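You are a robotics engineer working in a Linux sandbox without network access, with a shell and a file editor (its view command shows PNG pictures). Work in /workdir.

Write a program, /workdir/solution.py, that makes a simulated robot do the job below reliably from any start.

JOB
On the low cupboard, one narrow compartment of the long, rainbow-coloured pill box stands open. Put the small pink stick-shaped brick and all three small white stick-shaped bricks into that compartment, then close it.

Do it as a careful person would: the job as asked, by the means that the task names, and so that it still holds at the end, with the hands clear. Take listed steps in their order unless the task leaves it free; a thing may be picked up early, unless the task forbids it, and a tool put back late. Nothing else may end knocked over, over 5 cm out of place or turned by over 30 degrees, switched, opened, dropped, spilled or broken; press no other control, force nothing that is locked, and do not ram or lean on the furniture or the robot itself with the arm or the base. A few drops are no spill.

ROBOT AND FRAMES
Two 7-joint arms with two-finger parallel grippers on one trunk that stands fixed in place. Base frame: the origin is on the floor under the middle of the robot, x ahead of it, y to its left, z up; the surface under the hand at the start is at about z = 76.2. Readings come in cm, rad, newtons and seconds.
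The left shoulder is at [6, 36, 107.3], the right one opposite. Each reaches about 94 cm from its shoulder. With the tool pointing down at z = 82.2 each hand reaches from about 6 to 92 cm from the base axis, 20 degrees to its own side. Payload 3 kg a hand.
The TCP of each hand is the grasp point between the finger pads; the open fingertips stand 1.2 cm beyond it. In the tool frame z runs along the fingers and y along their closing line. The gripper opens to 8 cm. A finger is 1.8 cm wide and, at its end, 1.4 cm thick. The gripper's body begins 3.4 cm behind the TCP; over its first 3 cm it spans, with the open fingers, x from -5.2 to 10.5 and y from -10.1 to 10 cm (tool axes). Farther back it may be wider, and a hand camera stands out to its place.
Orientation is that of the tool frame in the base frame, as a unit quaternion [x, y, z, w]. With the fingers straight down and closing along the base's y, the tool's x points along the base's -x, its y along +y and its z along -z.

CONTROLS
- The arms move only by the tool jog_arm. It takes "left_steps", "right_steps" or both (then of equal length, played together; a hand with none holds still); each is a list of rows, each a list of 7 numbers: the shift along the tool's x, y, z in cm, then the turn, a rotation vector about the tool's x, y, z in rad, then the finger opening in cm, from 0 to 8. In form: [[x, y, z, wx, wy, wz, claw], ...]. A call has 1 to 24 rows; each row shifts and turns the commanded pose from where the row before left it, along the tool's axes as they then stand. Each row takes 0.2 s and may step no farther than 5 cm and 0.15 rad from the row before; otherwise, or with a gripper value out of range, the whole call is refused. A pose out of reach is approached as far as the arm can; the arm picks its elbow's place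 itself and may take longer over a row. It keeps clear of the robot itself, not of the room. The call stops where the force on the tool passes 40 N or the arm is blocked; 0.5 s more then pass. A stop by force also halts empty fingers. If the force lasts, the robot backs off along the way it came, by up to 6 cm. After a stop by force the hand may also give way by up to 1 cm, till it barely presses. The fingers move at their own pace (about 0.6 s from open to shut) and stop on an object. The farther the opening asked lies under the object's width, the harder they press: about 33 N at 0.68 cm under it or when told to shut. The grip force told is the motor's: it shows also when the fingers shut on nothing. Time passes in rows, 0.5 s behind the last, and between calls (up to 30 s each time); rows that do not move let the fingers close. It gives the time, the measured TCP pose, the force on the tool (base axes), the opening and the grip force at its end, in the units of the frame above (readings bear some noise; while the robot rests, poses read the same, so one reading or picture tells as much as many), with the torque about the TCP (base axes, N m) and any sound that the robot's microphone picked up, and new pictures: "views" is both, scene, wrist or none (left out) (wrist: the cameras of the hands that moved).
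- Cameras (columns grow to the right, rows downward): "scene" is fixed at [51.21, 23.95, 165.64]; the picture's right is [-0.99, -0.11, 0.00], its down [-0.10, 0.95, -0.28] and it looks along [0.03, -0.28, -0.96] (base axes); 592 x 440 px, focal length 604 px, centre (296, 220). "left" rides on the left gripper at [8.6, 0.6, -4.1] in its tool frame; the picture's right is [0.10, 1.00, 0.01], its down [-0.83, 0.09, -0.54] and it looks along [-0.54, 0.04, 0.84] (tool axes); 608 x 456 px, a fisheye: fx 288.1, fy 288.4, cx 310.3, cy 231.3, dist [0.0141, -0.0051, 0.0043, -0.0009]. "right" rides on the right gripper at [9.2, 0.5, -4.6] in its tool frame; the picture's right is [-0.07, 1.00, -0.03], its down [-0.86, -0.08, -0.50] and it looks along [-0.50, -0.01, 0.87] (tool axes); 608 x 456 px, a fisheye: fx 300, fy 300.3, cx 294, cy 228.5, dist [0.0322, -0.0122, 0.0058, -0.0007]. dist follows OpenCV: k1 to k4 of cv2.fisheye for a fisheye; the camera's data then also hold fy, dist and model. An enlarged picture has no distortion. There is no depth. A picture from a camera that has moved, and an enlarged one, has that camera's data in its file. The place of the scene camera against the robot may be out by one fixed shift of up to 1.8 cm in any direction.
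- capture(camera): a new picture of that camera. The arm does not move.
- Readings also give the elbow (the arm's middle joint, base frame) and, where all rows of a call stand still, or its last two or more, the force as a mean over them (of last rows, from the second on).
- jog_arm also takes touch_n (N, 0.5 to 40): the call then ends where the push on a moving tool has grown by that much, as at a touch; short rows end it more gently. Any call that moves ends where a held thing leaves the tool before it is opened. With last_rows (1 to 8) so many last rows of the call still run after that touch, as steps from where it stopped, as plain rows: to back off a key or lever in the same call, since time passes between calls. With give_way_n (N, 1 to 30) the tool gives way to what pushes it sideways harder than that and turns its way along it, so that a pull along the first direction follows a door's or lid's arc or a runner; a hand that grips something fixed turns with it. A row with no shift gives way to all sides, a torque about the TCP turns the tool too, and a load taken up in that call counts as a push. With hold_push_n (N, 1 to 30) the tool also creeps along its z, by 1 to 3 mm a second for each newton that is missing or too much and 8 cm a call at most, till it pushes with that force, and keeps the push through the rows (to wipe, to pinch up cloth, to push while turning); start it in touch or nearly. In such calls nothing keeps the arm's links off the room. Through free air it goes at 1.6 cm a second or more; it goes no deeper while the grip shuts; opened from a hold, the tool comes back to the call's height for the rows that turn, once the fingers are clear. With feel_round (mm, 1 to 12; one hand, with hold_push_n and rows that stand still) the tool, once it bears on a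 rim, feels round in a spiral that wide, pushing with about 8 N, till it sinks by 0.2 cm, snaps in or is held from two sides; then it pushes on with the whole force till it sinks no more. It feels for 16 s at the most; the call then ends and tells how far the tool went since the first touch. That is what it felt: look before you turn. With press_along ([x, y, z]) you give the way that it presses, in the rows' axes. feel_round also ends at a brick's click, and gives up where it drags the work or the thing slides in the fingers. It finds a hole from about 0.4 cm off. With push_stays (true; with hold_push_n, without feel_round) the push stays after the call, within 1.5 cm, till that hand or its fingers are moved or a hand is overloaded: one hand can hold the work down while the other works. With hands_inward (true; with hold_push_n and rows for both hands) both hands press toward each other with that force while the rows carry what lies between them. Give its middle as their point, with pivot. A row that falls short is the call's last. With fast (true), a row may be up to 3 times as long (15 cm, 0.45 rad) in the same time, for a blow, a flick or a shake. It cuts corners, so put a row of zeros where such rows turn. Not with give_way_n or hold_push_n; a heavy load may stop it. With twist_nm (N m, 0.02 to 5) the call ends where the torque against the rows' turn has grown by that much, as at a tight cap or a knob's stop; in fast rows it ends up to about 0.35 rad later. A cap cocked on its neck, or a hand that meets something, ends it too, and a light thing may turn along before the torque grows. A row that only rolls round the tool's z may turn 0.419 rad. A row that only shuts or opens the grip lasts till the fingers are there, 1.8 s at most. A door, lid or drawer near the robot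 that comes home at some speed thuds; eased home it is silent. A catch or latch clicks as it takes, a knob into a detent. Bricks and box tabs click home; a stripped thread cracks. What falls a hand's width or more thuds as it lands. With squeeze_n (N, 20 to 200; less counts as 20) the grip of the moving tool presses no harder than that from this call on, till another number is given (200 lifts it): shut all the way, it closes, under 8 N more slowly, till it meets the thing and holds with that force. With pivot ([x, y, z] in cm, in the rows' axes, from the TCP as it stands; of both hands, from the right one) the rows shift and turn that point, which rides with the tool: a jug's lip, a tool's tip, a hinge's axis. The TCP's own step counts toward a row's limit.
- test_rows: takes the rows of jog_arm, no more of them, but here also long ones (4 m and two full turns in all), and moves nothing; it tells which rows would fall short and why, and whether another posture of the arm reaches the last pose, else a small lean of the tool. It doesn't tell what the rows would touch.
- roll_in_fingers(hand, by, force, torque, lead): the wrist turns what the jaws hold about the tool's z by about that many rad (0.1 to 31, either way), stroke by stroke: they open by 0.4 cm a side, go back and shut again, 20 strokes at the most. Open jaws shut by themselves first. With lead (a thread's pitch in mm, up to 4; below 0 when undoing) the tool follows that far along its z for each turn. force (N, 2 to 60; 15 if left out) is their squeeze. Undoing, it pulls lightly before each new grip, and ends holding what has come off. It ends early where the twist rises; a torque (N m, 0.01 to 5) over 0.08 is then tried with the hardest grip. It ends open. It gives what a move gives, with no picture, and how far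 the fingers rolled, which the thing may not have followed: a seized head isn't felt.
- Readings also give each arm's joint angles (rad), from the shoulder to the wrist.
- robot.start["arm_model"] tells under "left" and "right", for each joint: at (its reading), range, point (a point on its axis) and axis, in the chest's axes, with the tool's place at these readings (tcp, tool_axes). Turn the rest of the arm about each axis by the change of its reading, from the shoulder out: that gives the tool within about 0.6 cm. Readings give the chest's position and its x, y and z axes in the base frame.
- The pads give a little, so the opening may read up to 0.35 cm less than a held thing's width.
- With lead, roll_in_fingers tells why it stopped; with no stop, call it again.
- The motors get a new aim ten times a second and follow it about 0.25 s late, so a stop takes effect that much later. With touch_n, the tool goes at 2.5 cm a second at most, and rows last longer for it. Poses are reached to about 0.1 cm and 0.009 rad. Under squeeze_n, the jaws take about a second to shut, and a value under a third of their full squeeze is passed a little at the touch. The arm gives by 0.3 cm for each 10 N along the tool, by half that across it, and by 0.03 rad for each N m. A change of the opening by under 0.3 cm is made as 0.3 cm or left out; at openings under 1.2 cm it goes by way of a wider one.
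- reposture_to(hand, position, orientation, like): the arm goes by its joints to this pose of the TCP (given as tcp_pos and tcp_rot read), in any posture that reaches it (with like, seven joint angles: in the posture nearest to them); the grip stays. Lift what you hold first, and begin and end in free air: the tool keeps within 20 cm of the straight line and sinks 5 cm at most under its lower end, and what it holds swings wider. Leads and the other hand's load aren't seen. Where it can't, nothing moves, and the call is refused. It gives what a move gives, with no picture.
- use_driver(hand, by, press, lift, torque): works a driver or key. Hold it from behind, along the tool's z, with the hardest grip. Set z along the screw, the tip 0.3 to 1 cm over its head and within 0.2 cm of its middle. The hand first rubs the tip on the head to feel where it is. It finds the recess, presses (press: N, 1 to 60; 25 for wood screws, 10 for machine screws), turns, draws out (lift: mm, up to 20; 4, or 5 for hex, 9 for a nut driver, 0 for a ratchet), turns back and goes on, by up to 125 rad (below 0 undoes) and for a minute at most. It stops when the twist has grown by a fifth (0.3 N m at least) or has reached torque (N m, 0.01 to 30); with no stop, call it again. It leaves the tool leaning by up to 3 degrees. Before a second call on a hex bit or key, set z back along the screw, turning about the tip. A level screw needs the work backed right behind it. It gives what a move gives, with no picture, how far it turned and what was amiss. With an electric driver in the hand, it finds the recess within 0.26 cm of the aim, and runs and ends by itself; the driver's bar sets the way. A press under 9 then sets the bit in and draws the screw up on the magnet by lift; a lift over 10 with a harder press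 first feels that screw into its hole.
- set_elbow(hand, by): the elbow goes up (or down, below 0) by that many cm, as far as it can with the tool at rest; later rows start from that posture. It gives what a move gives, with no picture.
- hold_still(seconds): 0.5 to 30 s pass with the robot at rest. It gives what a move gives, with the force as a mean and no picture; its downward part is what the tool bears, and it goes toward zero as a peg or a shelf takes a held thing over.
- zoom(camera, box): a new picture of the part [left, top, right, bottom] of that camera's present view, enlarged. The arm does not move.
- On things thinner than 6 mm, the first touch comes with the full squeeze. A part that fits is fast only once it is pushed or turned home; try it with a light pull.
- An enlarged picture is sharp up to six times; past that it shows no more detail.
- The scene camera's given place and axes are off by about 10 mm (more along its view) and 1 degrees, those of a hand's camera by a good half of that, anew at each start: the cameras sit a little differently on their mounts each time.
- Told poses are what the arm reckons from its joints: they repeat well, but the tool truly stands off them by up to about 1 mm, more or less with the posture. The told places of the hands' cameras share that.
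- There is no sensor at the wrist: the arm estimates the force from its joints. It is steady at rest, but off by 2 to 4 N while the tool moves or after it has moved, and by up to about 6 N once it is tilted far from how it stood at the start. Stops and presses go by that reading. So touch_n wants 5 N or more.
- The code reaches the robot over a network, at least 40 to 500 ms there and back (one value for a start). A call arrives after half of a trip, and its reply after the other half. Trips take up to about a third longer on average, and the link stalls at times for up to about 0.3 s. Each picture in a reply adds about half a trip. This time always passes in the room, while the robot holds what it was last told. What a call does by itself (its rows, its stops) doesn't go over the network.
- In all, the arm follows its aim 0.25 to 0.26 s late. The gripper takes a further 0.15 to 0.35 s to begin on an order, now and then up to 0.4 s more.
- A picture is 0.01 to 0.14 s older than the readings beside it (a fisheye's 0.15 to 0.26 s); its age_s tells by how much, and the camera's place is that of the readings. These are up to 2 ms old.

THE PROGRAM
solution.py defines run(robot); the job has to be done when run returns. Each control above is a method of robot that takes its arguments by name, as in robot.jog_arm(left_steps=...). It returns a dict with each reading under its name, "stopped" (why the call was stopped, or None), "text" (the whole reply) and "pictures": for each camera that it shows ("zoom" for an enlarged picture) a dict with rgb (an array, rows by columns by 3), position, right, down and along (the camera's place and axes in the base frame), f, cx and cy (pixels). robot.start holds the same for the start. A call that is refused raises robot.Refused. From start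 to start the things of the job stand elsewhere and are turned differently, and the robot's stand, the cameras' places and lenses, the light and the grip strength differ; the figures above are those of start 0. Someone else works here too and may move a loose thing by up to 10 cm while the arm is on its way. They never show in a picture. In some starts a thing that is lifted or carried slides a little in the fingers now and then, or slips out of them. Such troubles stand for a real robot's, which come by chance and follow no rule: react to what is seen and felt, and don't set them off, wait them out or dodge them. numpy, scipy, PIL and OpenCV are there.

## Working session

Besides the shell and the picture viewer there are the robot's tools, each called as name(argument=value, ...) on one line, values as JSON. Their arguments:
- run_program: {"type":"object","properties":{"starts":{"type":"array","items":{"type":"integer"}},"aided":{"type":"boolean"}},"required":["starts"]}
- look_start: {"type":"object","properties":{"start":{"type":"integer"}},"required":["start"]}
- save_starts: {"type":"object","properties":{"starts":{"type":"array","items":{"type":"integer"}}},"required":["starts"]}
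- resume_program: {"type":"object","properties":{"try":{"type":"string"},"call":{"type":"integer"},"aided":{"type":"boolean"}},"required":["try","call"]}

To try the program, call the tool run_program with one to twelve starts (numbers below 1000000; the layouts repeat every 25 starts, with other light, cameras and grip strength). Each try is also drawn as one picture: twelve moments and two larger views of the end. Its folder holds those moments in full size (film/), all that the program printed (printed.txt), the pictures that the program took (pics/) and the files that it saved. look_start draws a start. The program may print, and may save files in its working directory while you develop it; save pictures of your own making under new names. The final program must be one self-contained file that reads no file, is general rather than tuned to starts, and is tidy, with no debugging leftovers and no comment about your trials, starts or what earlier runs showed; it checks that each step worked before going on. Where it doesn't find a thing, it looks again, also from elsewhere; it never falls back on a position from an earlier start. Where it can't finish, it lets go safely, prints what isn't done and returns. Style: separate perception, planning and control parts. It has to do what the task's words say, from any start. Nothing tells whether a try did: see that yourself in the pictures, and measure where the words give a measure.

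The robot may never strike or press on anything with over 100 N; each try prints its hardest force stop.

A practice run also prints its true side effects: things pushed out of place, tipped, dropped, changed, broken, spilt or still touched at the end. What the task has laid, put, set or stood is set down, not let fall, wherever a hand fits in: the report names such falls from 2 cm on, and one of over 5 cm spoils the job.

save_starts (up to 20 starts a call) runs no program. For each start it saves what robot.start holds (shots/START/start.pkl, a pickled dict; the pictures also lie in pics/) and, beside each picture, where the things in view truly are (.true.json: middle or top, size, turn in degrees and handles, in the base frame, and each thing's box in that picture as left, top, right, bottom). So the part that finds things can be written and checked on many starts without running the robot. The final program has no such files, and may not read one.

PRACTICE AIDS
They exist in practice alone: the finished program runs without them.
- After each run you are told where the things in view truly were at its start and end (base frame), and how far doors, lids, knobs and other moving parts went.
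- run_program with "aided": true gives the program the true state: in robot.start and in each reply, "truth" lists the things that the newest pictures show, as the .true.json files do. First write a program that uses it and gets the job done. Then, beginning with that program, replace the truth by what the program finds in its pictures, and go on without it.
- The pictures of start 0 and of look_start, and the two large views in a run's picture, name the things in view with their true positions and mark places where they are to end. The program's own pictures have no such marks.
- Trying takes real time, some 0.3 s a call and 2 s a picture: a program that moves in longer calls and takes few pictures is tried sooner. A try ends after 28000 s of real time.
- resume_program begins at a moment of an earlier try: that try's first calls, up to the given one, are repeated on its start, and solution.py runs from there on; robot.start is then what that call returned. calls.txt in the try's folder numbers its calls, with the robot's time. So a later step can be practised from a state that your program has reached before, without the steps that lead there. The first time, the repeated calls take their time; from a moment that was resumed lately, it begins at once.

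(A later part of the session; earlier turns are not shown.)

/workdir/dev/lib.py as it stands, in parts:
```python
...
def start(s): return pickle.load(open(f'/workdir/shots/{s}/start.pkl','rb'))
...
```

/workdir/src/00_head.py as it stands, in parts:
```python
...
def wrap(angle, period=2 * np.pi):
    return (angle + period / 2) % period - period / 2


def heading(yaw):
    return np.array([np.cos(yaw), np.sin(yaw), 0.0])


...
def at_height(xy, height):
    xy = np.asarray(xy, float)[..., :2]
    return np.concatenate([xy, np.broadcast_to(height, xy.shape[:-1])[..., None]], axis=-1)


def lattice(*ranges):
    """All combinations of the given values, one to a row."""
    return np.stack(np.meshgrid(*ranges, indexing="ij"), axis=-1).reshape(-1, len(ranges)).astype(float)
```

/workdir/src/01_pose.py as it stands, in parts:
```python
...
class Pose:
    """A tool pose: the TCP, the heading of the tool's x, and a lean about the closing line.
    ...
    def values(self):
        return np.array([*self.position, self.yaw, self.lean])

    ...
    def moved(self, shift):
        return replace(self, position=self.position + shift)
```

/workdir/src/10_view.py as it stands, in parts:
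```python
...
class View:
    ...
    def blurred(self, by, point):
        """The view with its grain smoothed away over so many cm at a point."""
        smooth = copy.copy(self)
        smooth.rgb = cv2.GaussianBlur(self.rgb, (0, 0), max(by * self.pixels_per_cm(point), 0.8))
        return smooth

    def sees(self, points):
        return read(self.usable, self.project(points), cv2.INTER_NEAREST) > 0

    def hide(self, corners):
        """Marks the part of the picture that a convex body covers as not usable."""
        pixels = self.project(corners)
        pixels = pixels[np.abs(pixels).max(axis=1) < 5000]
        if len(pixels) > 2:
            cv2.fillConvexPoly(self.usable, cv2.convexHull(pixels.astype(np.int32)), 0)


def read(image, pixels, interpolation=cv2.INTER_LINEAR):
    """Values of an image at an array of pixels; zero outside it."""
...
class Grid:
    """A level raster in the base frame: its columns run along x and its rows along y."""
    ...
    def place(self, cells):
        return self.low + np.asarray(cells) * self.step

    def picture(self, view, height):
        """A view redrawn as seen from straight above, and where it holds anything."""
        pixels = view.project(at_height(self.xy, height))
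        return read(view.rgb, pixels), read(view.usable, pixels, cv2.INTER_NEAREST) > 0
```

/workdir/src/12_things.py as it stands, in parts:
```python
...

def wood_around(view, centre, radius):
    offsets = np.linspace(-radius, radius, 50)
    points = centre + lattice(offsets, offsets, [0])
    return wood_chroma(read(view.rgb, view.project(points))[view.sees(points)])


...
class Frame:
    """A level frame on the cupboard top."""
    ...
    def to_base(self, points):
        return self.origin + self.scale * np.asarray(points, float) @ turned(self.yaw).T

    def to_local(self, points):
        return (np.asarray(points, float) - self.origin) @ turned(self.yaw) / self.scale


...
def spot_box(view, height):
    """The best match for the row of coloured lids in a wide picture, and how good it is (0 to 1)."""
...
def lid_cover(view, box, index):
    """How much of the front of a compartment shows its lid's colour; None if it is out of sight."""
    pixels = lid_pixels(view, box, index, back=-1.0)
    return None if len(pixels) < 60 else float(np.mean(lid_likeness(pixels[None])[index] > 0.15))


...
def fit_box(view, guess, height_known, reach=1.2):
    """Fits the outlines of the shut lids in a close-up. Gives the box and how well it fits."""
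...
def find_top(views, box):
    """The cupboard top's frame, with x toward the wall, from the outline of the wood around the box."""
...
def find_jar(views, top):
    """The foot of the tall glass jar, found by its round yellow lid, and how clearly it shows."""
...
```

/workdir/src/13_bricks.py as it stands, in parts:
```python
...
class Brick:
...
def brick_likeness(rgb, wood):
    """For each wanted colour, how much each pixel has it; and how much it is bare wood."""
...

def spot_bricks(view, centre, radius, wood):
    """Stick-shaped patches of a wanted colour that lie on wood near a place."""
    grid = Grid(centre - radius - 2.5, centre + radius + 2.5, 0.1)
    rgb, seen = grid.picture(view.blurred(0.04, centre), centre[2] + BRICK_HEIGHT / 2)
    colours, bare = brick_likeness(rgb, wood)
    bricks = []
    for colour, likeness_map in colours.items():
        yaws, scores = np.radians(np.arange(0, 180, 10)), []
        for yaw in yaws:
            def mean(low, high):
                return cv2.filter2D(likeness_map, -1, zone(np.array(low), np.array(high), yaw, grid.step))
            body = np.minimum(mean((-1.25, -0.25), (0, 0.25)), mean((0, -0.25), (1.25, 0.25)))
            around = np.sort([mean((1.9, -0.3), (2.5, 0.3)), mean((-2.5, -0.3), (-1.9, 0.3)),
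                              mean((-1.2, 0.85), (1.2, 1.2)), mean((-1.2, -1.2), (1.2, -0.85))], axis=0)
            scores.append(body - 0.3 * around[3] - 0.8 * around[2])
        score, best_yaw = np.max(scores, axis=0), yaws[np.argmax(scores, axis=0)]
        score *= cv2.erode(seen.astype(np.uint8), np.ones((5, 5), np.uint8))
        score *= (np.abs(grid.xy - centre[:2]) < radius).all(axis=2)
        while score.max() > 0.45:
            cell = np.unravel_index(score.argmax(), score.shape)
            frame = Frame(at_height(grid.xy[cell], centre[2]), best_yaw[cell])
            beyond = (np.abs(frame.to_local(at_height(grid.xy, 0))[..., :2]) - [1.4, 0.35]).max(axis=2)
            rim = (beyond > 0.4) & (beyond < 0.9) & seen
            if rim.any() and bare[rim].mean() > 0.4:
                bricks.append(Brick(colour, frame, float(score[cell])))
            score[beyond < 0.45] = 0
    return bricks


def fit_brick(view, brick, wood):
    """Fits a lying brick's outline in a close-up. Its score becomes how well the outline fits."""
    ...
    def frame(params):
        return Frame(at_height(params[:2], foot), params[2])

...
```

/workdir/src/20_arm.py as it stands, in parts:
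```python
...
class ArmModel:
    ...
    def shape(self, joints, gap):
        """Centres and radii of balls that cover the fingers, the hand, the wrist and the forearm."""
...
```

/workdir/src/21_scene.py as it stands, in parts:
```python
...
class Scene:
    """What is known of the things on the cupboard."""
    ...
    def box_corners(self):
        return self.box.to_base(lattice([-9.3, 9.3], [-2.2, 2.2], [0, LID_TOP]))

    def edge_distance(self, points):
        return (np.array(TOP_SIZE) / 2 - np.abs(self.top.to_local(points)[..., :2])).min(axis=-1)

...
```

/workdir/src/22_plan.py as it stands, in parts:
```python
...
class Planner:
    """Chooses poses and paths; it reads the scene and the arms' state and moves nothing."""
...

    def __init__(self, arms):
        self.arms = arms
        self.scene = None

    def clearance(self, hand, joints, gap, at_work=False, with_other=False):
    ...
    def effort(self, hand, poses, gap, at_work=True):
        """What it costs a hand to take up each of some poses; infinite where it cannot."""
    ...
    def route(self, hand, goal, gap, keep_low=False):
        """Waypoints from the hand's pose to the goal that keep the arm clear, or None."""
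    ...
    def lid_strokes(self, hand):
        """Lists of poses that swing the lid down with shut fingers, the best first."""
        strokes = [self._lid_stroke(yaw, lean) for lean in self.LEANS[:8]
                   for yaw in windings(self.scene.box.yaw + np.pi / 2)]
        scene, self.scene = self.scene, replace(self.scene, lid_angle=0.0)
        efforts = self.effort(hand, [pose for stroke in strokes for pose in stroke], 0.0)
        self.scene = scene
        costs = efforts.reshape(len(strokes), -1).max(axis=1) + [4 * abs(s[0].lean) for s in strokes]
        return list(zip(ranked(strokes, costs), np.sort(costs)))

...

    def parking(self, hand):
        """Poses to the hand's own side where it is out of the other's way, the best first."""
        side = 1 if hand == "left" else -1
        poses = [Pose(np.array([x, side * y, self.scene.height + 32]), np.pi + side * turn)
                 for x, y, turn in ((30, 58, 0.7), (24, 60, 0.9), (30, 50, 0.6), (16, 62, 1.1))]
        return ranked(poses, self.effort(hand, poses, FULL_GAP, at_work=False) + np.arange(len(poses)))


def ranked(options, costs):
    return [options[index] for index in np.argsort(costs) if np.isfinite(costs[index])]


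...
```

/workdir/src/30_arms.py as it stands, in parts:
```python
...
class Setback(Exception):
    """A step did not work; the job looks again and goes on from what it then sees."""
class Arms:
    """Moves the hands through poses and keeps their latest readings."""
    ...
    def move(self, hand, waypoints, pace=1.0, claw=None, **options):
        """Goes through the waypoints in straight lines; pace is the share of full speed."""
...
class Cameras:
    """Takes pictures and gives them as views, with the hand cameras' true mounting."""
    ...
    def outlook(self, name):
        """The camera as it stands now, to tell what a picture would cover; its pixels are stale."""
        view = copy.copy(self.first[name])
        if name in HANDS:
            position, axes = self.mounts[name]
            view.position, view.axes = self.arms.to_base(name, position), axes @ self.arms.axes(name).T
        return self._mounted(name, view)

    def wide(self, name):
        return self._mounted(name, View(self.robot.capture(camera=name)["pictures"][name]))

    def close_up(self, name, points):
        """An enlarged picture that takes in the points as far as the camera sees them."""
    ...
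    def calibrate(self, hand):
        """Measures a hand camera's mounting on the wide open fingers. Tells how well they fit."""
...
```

View /workdir/tmp/a.png

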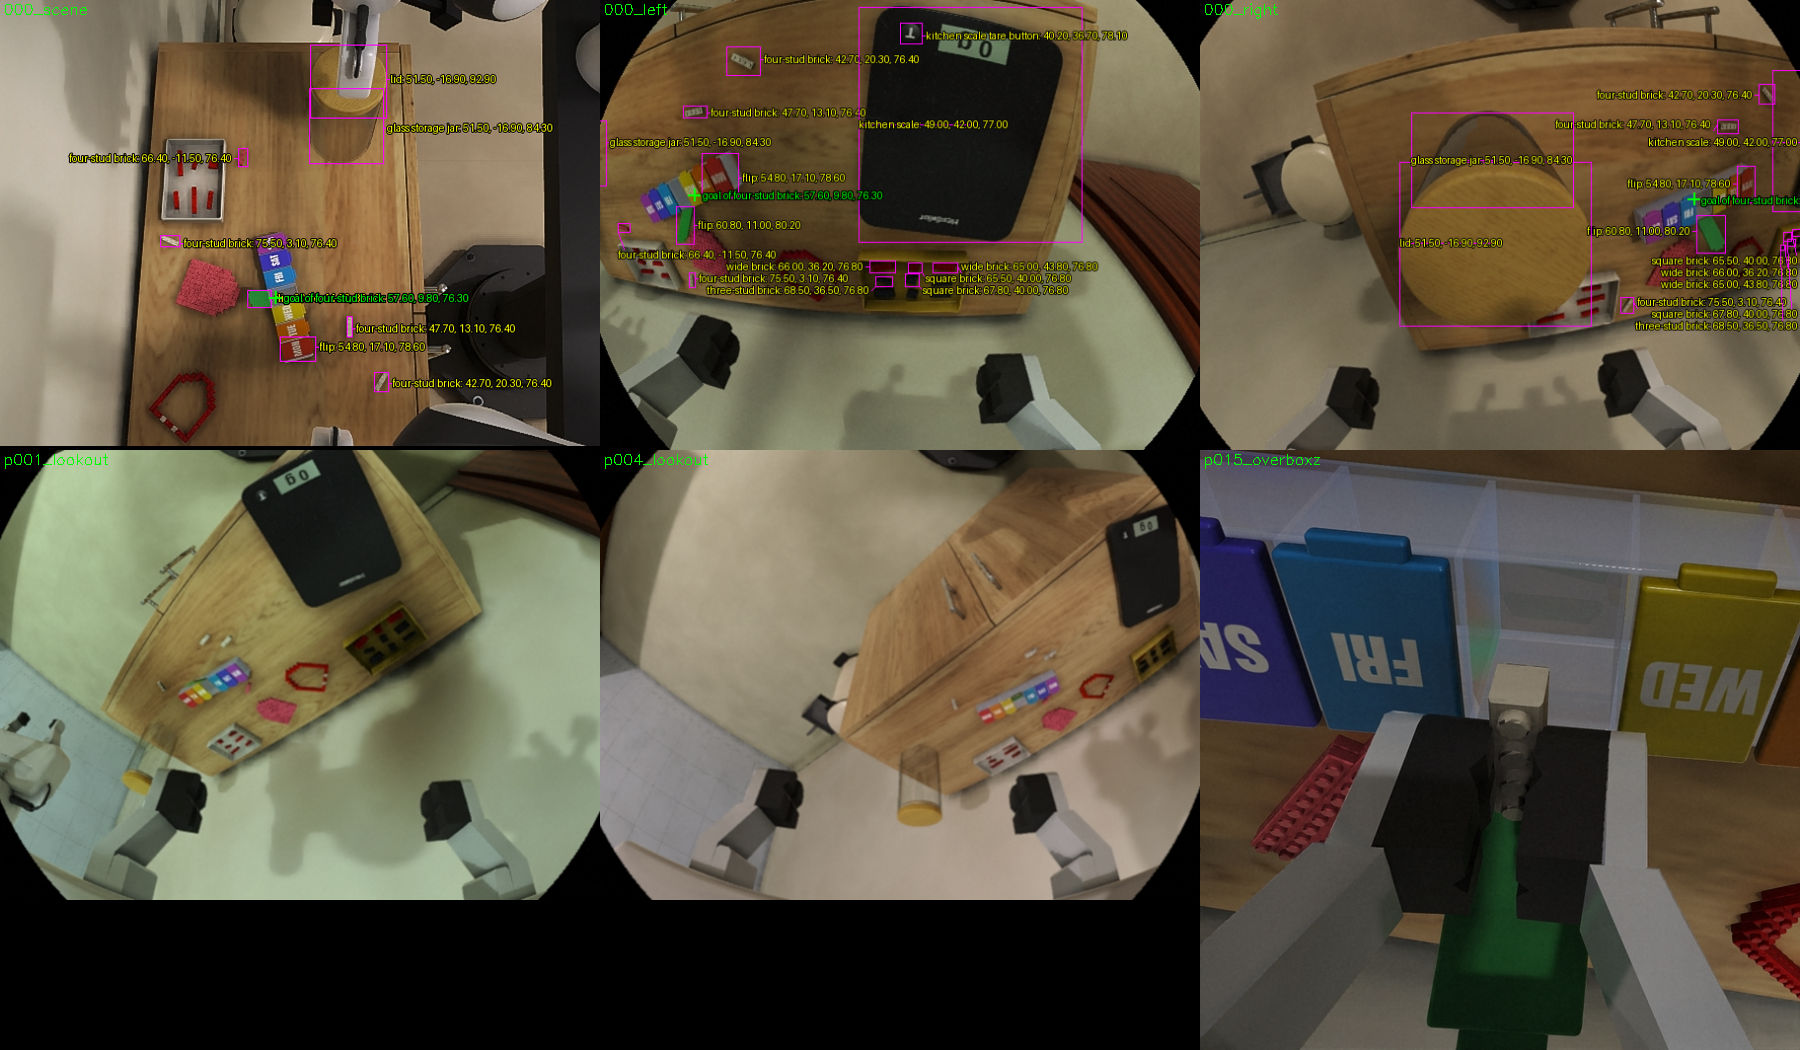

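```bash
cd /workdir && df -h . | tail -1 && cat > src/31_survey.py <<'EOF'
# ======================================================================================
# Control: keeping the scene up to date
# ======================================================================================

class Surveyor:
    """Aims the cameras from where they stand and enters what perception finds into the scene."""

    TILE = 11.5             # half the side of the patch of the top that one close-up covers

    def __init__(self, cameras):
        self.cameras = cameras
        self.scene = None
        self.height_felt = False

    def _close_box(self, name, guess, margin):
        corners = lattice([-9.3 - margin, 9.3 + margin], [-2.5 - margin, 2.2 + margin], [LID_TOP])
        return self.cameras.close_up(name, guess.to_base(corners))

    def find_box(self, views, height):
        """The box and a close-up of it, from the camera that shows it best."""
        spotted = [(*spot_box(view, height), name) for name, view in views.items()]
        for guess, score, name in sorted(spotted, key=lambda found: 0.25 * (found[2] == "scene") - found[1]):
            if score > 0.3:
                view = self._close_box(name, guess, 2.5)
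                box, quality = fit_box(view, spot_box(view, height)[0], self.height_felt)
                if quality > 0.35:
                    return box, view
        raise Setback("the pill box is not in sight")

    def overview(self, names):
        """Finds the box, its open compartment, the cupboard top and the jar."""
        views = {name: self.cameras.wide(name) for name in names}
        box, view = self.find_box(views, self.scene.height if self.scene else NOMINAL_TOP)
        covers = [lid_cover(view, box, index) for index in range(len(LID_HUES))]
        compartment = int(np.argmin([1.0 if cover is None else cover for cover in covers]))
        top = find_top(views.values(), box)
        jar, clearness = find_jar(views.values(), top)
        self.scene = Scene(top, box, compartment, jar if clearness > 0.3 else None)

    def scan(self, names, every_camera):
        """Finds the loose bricks and the clutter, tile by tile, with the camera nearest overhead."""
        scene = self.scene
        grid = Grid(scene.top.origin - 52, scene.top.origin + 52, 0.2)
        bare, found = np.zeros(grid.xy.shape[:2], np.uint8), []
        for centre in scene.top.to_base(lattice([-10.5, 10.5], [-33.75, -11.25, 11.25, 33.75], [0])):
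            tile = Frame(centre, scene.top.yaw)
            corners = tile.to_base(lattice([-1, 1], [-1, 1], [0]) * (self.TILE + 2.5))
            outlooks = {name: self.cameras.outlook(name) for name in names}
            able = [name for name in names if outlooks[name].sees(np.array([centre, *corners])).sum() > 1]
            able.sort(key=lambda name: np.linalg.norm(outlooks[name].position - centre))
            for name in able if every_camera else able[:1]:
                view = self.cameras.close_up(name, corners)
                wood = wood_around(view, centre, self.TILE, scene.edge_distance)
                bare |= bare_wood(view, grid, centre, wood)
                view.hide(scene.box_corners())
                found += [fit_brick(view, brick, wood) for brick in spot_bricks(view, tile, self.TILE + 1, wood)
                          if scene.edge_distance(brick.frame.origin) > -1]
        scene.bricks = distinct(found)
        scene.grid, scene.room = grid, free_room(bare, grid, scene)

    def refit_brick(self, view, brick):
        """The brick as a close-up shows it, or None if it is no longer there."""
        wood = wood_around(view, brick.frame.origin, 4, self.scene.edge_distance)
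        found = [fit_brick(view, other, wood) for other in spot_bricks(view, brick.frame, 2.5, wood)
                 if other.colour == brick.colour]
        return min(found, key=lambda other: np.linalg.norm(other.frame.origin - brick.frame.origin), default=None)

    def refit_box(self, hand):
        """Measures the box with a camera near it, or looks around for it. Tells how far off it was."""
        old = self.scene.box
        box, quality = fit_box(self._close_box(hand, old, 0.5), old, self.height_felt)
        if quality < 0.5:
            views = {name: self.cameras.wide(name) for name in (*HANDS, "scene")}
            box = self.find_box(views, self.scene.height)[0]
        self.scene.box = box
        ends = [[-3, 0, 0], [3, 0, 0]]
        return np.linalg.norm(box.to_base(ends) - old.to_base(ends), axis=1).max() if quality >= 0.5 else np.inf

    def set_height(self, height):
        """Takes over the height of the cupboard top that the fingers have felt."""
        scene = self.scene

        def levelled(frame):
            return replace(frame, origin=at_height(frame.origin, height))

        scene.top, scene.box = levelled(scene.top), levelled(scene.box)
        scene.bricks = [replace(brick, frame=levelled(brick.frame)) for brick in scene.bricks]
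        if scene.jar is not None:
            scene.jar = at_height(scene.jar, height)
        self.height_felt = True


EOF
python - <<'EOF'
import re
p='/workdir/src/12_things.py'; s=open(p).read()
s=s.replace('''def wood_around(view, centre, radius):
    offsets = np.linspace(-radius, radius, 50)
    points = centre + lattice(offsets, offsets, [0])
''','''def wood_around(view, centre, radius, edge_distance=None):
    """The colour of the wood around a place; only inside the top's edge, if that is known."""
    offsets = np.linspace(-radius, radius, 50)
    points = centre + lattice(offsets, offsets, [0])
    if edge_distance:
        points = points[edge_distance(points) > 0]
''')
open(p,'w').write(s)
p='/workdir/src/13_bricks.py'; s=open(p).read()
s=s.replace('''def spot_bricks(view, centre, radius, wood):
    """Stick-shaped patches of a wanted colour that lie on wood near a place."""
    grid = Grid(centre - radius - 2.5, centre + radius + 2.5, 0.1)
''','''def spot_bricks(view, tile, radius, wood):
    """Stick-shaped patches of a wanted colour that lie on wood, in a square around a frame."""
    centre, reach = tile.origin, radius * np.abs(heading(tile.yaw)).sum() + 2.5
    grid = Grid(centre - reach, centre + reach, 0.1)
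''').replace('''(np.abs(grid.xy - centre[:2]) < radius).all(axis=2)''','''(np.abs(tile.to_local(at_height(grid.xy, centre[2]))) < radius).all(axis=2)''')
s+='''def distinct(bricks):
    """The bricks, the clearest first, without second sightings of the same one."""
    kept = []
    for brick in sorted(bricks, key=lambda found: -found.score):
        if not any(np.linalg.norm(brick.frame.origin - other.frame.origin) < 1.5
                   and abs(wrap(brick.frame.yaw - other.frame.yaw, np.pi)) < 0.3 for other in kept):
            kept.append(brick)
    return kept


def bare_wood(view, grid, centre, wood):
    """Where on a grid a view shows the bare cupboard top."""
    rgb, seen = grid.picture(view.blurred(0.1, centre), centre[2])
    return ((brick_likeness(rgb, wood)[1] > 0.1) & seen).astype(np.uint8)


def free_room(bare, grid, scene):
    """For each cell, the distance to the nearest thing on the top other than the job's bricks."""
    points = at_height(grid.xy, scene.height)
    taken = (bare == 0) & (scene.edge_distance(points) > 1)
    for brick in scene.bricks:
        taken &= (np.abs(brick.frame.to_local(points)) > [2.1, 1.1, 9]).any(axis=2)
    taken = cv2.morphologyEx(taken.astype(np.uint8), cv2.MORPH_OPEN, np.ones((3, 3), np.uint8))
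    return cv2.distanceTransform(1 - taken, cv2.DIST_L2, 5) * grid.step


'''
open(p,'w').write(s)
p='/workdir/src/22_plan.py'; s=open(p).read()
s=s.replace('''    def __init__(self, arms):
        self.arms = arms
        self.scene = None
''','''    def __init__(self, arms, scene):
        self.arms, self.scene = arms, scene
''')
s=s.replace('''        scene, self.scene = self.scene, replace(self.scene, lid_angle=0.0)
        efforts = self.effort(hand, [pose for stroke in strokes for pose in stroke], 0.0)
        self.scene = scene
''','''        without_lid = Planner(self.arms, replace(self.scene, lid_angle=0.0))
        efforts = without_lid.effort(hand, [pose for stroke in strokes for pose in stroke], 0.0)
''')
s=s.replace('''    def parking(self, hand):''','''    def lookouts(self, hand):
        """Poses from which a hand's camera overlooks its half of the top, the best first."""
        top, side = self.scene.top, 1 if hand == "left" else -1
        options = lattice([-2, -8, -14, -20], [22, 28, 34, 16], [36, 30], [0, 0.5, 1])
        poses = [Pose(top.to_base([x, side * y, z]), np.pi + top.yaw * (1 - square)) for x, y, z, square in options]
        costs = self.effort(hand, poses, FULL_GAP, at_work=False) + np.abs(options - options[0]) @ [0.05, 0.1, 0.1, 1]
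        return ranked(poses, costs)

    def parking(self, hand):''')
open(p,'w').write(s)
EOF
cat > src/40_job.py <<'EOF'
# ======================================================================================
# Control: the job
# ======================================================================================

class Job:
    def __init__(self, robot):
        self.arms = Arms(robot)
        self.cameras = Cameras(robot, self.arms)
        self.surveyor = Surveyor(self.cameras)

    @property
    def scene(self):
        return self.surveyor.scene

    @property
    def planner(self):
        return Planner(self.arms, self.scene)

    def go(self, hand, goals, keep_low=False):
        """Takes a hand to the first of some poses that a clear path leads to."""
        for goal in goals[:6]:
            way = self.planner.route(hand, goal, self.arms.gap(hand), keep_low)
            if way:
                self.arms.move(hand, way, pace=0.5 if keep_low else 0.8)
                return goal
        raise Setback(f"there is no clear path for the {hand} hand")

    def carry_out(self):
        for hand in HANDS:
            self.cameras.calibrate(hand)
        self.surveyor.overview((*HANDS, "scene"))
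        for hand in HANDS:
            self.arms.move(hand, [self.arms.aim[hand].moved([-4, 0, 8])])
        for hand in sorted(HANDS, reverse=self.scene.top.origin[1] < 0):
            self.go(hand, self.planner.lookouts(hand))
            self.cameras.calibrate(hand)
        self.surveyor.overview((*HANDS, "scene"))
        self.surveyor.scan(HANDS, True)


EOF
cat > src/90_run.py <<'EOF'
def run(robot):
    Job(robot).carry_out()
EOF
cat > dev/wrap.py <<'EOF'


# ---------------- development wrapper (not part of the final program) ----------------
import pickle as _pk, time as _tm, traceback as _tb, functools as _ft
np.set_printoptions(precision=2, suppress=True, linewidth=200)
_S = {'truth': None, 'n': 0, 'log': None, 'rec': [], 'job': None, 'depth': 0}
def _log(*a):
    print(f"[{_S['n']}]" + ' ' * _S['depth'], *a, file=_S['log'], flush=True)
def _strip(r):
    r = dict(r); r['pictures'] = {k: {a: b for a, b in p.items() if a != 'rgb'} for k, p in (r.get('pictures') or {}).items()}
    return r
class _Proxy:
    def __init__(s, r):
        s._r = r; s.start = r.start; s.Refused = r.Refused; _S['truth'] = r.start.get('truth')
        _S['rec'].append(('start', {}, dict(r.start)))
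    def __getattr__(s, name):
        def call(**k):
            _S['n'] += 1
            try: r = getattr(s._r, name)(**k)
            except s.Refused as e:
                _log('REFUSED', name, e); _S['rec'].append((name, k, str(e))); raise
            _S['rec'].append((name, k, _strip(r)))
            if r.get('truth'): _S['truth'] = r['truth']
            if name == 'jog_arm':
                for h in HANDS:
                    if h + '_steps' in k:
                        _log('  jog', h[0], len(k[h + '_steps']), r[h + '_tcp_pos'], 'F', r[h + '_contact_force'], 'gap', r[h + '_finger_gap'], 't', r['clock'], r['stopped'] or '', r.get('sound') or '')
            return r
        return call
def _fmt(v):
    if isinstance(v, Frame): return f"F({v.origin} {np.degrees(v.yaw):.1f} s{v.scale:.3f})"
    if isinstance(v, Pose): return f"P({v.position} {np.degrees(v.yaw):.0f} {np.degrees(v.lean):.0f})"
    if isinstance(v, Brick): return f"{v.colour}({v.frame.origin} {np.degrees(v.frame.yaw):.0f} q{v.score:.2f}{_err(v)})"
    if isinstance(v, Grip): return f"G({v.hand} {_fmt(v.pose)} gap{v.gap:.1f} ends={v.by_ends} direct={v.direct})"
    if isinstance(v, (list, tuple)): return '[' + ', '.join(_fmt(x) for x in v[:7]) + (f'..{len(v)}' if len(v) > 7 else '') + ']'
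    if isinstance(v, (float, np.floating)): return f"{v:.2f}"
    if isinstance(v, (View, dict)): return '.'
    return str(v)[:80]
def _tb_(name): return [t for t in _S['truth'] or [] if t['name'] == name]
def _err(b):
    T = _tb_('four-stud brick')
    if not T: return ''
    t = min(T, key=lambda t: np.linalg.norm(np.array(t['centre'][:2]) - b.frame.origin[:2]))
    return f" err{b.frame.origin[:2] - t['centre'][:2]} {np.degrees(wrap(b.frame.yaw - np.radians(t['yaw']), np.pi)):.0f}"
def _boxerr(b):
    T = _tb_('parts box')
    return f"err{b.origin - T[0]['top'] + [0, 0, 0.16]} {np.degrees(wrap(b.yaw - np.radians(T[0]['yaw']))):.1f}" if T else ''
def _trace(owner, name, show=lambda r, a: _fmt(r), args=None):
    f = owner[name] if isinstance(owner, dict) else getattr(owner, name, None)
    if f is None: return
    @_ft.wraps(f)
    def g(*a, **k):
        t = _tm.process_time()
        if args: _log('>', name, args(a))
        _S['depth'] += 1
        try: r = f(*a, **k)
        except Setback as e:
            _log('!', name, e); raise
        finally: _S['depth'] -= 1
        if show: _log(name, show(r, a), f'({_tm.process_time() - t:.1f}s)')
        return r
    if isinstance(owner, dict): owner[name] = g
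    else: setattr(owner, name, g)
exec(_HOOKS)
_run = run
def run(robot, logname='log.txt'):
    _S.update(n=0, log=open(logname, 'w'), rec=[], depth=0)
    t = _tm.time()
    try: _run(_Proxy(robot))
    except Exception:
        _log(_tb.format_exc()); print(_tb.format_exc()[-500:])
    finally:
        if logname == 'log.txt': _pk.dump(_S['rec'], open('rec.pkl', 'wb'))
        _log('real', _tm.time() - t)
EOF
cat > dev/hooks.py <<'EOF'
_G = globals()
_trace(_G, 'fit_box', lambda r, a: _fmt(r) + _boxerr(r[0]))
_trace(_G, 'spot_box', lambda r, a: _fmt(r) + _boxerr(r[0]))
_trace(_G, 'find_top')
_trace(_G, 'find_jar', lambda r, a: _fmt(r) + str([r[0][:2] - t['centre'][:2] for t in _tb_('glass storage jar')]))
_trace(_G, 'fit_brick', lambda r, a: _fmt(r) + f' spot {a[1].score:.2f}')
_trace(Cameras, 'calibrate', lambda r, a: f"{a[1]} {r:.2f} {a[0].corrections[a[1]][:3]}")
_trace(Surveyor, 'scan', lambda r, a: _fmt(a[0].scene.bricks))
_trace(Surveyor, 'overview', lambda r, a: f'compartment {a[0].scene.compartment}')
_trace(Surveyor, 'refit_box')
_trace(Planner, 'route')
_trace(Planner, 'grips', lambda r, a: _fmt(r[:2]) + str(len(r)))
_trace(Planner, 'relays', lambda r, a: _fmt(r[:2]) + str(len(r)))
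_trace(Planner, 'lid_strokes', lambda r, a: a[1] + _fmt([(s[0], c) for s, c in r[:2]]))
_trace(Arms, 'touch_down')
for _n in [n for n, f in vars(Job).items() if callable(f) and not n.startswith('__') and n not in ('go',)]:
    _trace(Job, _n, None, lambda a: _fmt(a[1:]))
EOF
cat > dev/build.py <<'EOF'
import glob,sys
s=''.join(open(f).read() for f in sorted(glob.glob('/workdir/src/*.py')))
if 'final' not in sys.argv:
    s+=open('/workdir/dev/wrap.py').read().replace('exec(_HOOKS)',open('/workdir/dev/hooks.py').read())
open(sys.argv[sys.argv.index('-o')+1] if '-o' in sys.argv else '/workdir/solution.py','w').write(s)
compile(s,'solution.py','exec'); print(len(s.split('\n')),'lines')
EOF
python dev/build.py
```

```text
/dev/vda        252G  1.5G   80G   2% /
1413 lines
```

run_program(starts=[0,7], aided=true)

```text
start 0: the program ran to its end; ended at 41 s after 36 calls; force stops 0; side effects: none; picture: runs/006_start0/film.png
truly, at the start (base frame, cm): four-stud brick middle [66.4, -11.5, 76.4], turned -98.0 degrees; parts box top [57.6, 9.8, 76.3], turned -70.0 degrees; four-stud brick middle [42.7, 20.3, 76.4], turned -117.0 degrees; four-stud brick middle [75.5, 3.1, 76.4], turned 163.0 degrees; four-stud brick middle [47.7, 13.1, 76.4], turned 96.0 degrees; flip middle [60.8, 11.0, 80.2], turned to 125.0 degrees (shut 0.0, open 125.0); lid middle [51.5, -16.9, 92.9], turned -130.0 degrees; glass storage jar middle [51.5, -16.9, 84.3], turned -130.0 degrees; kitchen scale middle [49.0, 42.0, 77.0], turned -92.0 degrees; kitchen scale tare button middle [40.2, 36.7, 78.1], slid to -0.0 (shut 0.0, open 0.2); square brick middle [65.5, 40.0, 76.8], turned 86.0 degrees; wide brick middle [66.0, 36.2, 76.8], turned 109.0 degrees; wide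 brick middle [65.0, 43.8, 76.8], turned 88.0 degrees; flip middle [54.8, 17.1, 78.6], turned to -0.0 degrees (shut 0.0, open 125.0); square brick middle [67.8, 40.0, 76.8], turned 84.0 degrees; three-stud brick middle [68.5, 36.5, 76.8], turned 82.0 degrees
truly, at the end (base frame, cm): four-stud brick middle [66.4, -11.5, 76.4], turned -98.0 degrees; parts box top [57.6, 9.8, 76.3], turned -70.0 degrees; four-stud brick middle [42.7, 20.3, 76.4], turned -117.0 degrees; four-stud brick middle [75.5, 3.1, 76.4], turned 163.0 degrees; four-stud brick middle [47.7, 13.1, 76.4], turned 96.0 degrees; flip middle [60.8, 11.0, 80.2], turned to 125.0 degrees (shut 0.0, open 125.0); lid middle [51.5, -16.9, 92.9], turned -130.0 degrees; glass storage jar middle [51.5, -16.9, 84.3], turned -130.0 degrees; flip middle [60.2, 2.5, 78.6], turned to -0.0 degrees (shut 0.0, open 125.0); kitchen scale middle [49.0, 42.0, 77.0], turned -92.0 degrees; flip middle [59.3, 4.9, 78.6], turned to -0.0 degrees (shut 0.0, open 125.0); kitchen scale tare button middle [40.2, 36.7, 78.1], slid to -0.0 (shut 0.0, open 0.2); wide brick middle [66.0, 36.2, 76.8], turned 109.0 degrees; flip middle [54.8, 17.1, 78.6], turned to -0.0 degrees (shut 0.0, open 125.0); square brick middle [70.7, -9.6, 76.8], turned 90.0 degrees; square brick middle [65.5, 40.0, 76.8], turned 86.0 degrees
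truly, parts that move: flip turns from 0 (shut) to 125 (open) degrees: 125 at the start, 125 to 125 on the way, 125 at the end; kitchen scale tare button slides from 0 (shut) to 2 (open) mm: -0 at the start, -0 to -0 on the way, -0 at the end; flip turns from 0 (shut) to 125 (open) degrees: -0 at the start, -0 to -0 on the way, -0 at the end; flip turns from 0 (shut) to 125 (open) degrees: -0 at the start, -0 to -0 on the way, -0 at the end; flip turns from 0 (shut) to 125 (open) degrees: -0 at the start, -0 to -0 on the way, -0 at the end; flip turns from 0 (shut) to 125 (open) degrees: -0 at the start, -0 to -0 on the way, -0 at the end; flip turns from 0 (shut) to 125 (open) degrees: -0 at the start, -0 to -0 on the way, -0 at the end

start 7: the program ran to its end; ended at 53 s after 36 calls; force stops 0; side effects: none; picture: runs/006_start7/film.png
truly, at the start (base frame, cm): four-stud brick middle [70.2, 8.8, 76.0], turned 162.0 degrees; parts box top [68.7, 1.0, 75.8], turned 124.0 degrees; four-stud brick middle [58.4, 5.7, 76.0], turned 135.0 degrees; four-stud brick middle [71.4, -12.5, 76.0], turned -162.0 degrees; four-stud brick middle [58.0, 1.4, 76.0], turned 135.0 degrees; flip middle [65.9, -0.9, 79.8], turned to 125.0 degrees (shut 0.0, open 125.0); flip middle [73.1, -5.4, 78.1], turned to -0.0 degrees (shut 0.0, open 125.0); flip middle [71.7, -3.2, 78.1], turned to -0.0 degrees (shut 0.0, open 125.0); wide brick middle [57.2, 30.8, 76.4], turned 149.0 degrees; square brick middle [54.4, 33.5, 76.4], turned 125.0 degrees; flip middle [70.2, -1.1, 78.1], turned to -0.0 degrees (shut 0.0, open 125.0); three-stud brick middle [59.0, 32.6, 76.4], turned 121.0 degrees; square brick middle [56.2, 34.9, 76.4], turned 124.0 degrees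; sorting tray middle [56.2, 35.2, 76.8], turned 135.0 degrees; wide brick middle [51.6, 36.0, 76.4], turned 128.0 degrees; wide brick middle [60.6, 34.3, 76.4], turned 142.0 degrees
truly, at the end (base frame, cm): four-stud brick middle [70.2, 8.8, 76.0], turned 162.0 degrees; parts box top [68.7, 1.0, 75.8], turned 124.0 degrees; four-stud brick middle [58.4, 5.7, 76.0], turned 135.0 degrees; four-stud brick middle [71.4, -12.5, 76.0], turned -162.0 degrees; four-stud brick middle [58.0, 1.4, 76.0], turned 135.0 degrees; flip middle [65.9, -0.9, 79.8], turned to 125.0 degrees (shut 0.0, open 125.0); lid middle [90.1, -19.3, 92.4], turned -40.0 degrees; glass storage jar middle [90.1, -19.3, 83.9], turned -40.0 degrees; flip middle [73.1, -5.4, 78.1], turned to -0.0 degrees (shut 0.0, open 125.0); flip middle [71.7, -3.2, 78.1], turned to -0.0 degrees (shut 0.0, open 125.0); kitchen scale middle [37.2, 23.2, 76.6], turned -61.0 degrees; wide brick middle [57.2, 30.8, 76.4], turned 149.0 degrees; flip middle [70.2, -1.1, 78.1], turned to -0.0 degrees (shut 0.0, open 125.0); square brick middle [54.4, 33.5, 76.4], turned 125.0 degrees; wide brick middle [51.6, 36.0, 76.4], turned 128.0 degrees; three-stud brick middle [59.0, 32.6, 76.4], turned 121.0 degrees
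truly, parts that move: flip turns from 0 (shut) to 125 (open) degrees: 125 at the start, 125 to 125 on the way, 125 at the end; flip turns from 0 (shut) to 125 (open) degrees: -0 at the start, -0 to -0 on the way, -0 at the end; flip turns from 0 (shut) to 125 (open) degrees: -0 at the start, -0 to -0 on the way, -0 at the end; flip turns from 0 (shut) to 125 (open) degrees: -0 at the start, -0 to -0 on the way, -0 at the end; flip turns from 0 (shut) to 125 (open) degrees: -0 at the start, -0 to -0 on the way, -0 at the end; flip turns from 0 (shut) to 125 (open) degrees: -0 at the start, -0 to -0 on the way, -0 at the end; flip turns from 0 (shut) to 125 (open) degrees: -0 at the start, -0 to -0 on the way, -0 at the end; kitchen scale tare button slides from 0 (shut) to 2 (open) mm: -0 at the start, -0 to -0 on the way, -0 at the end
```

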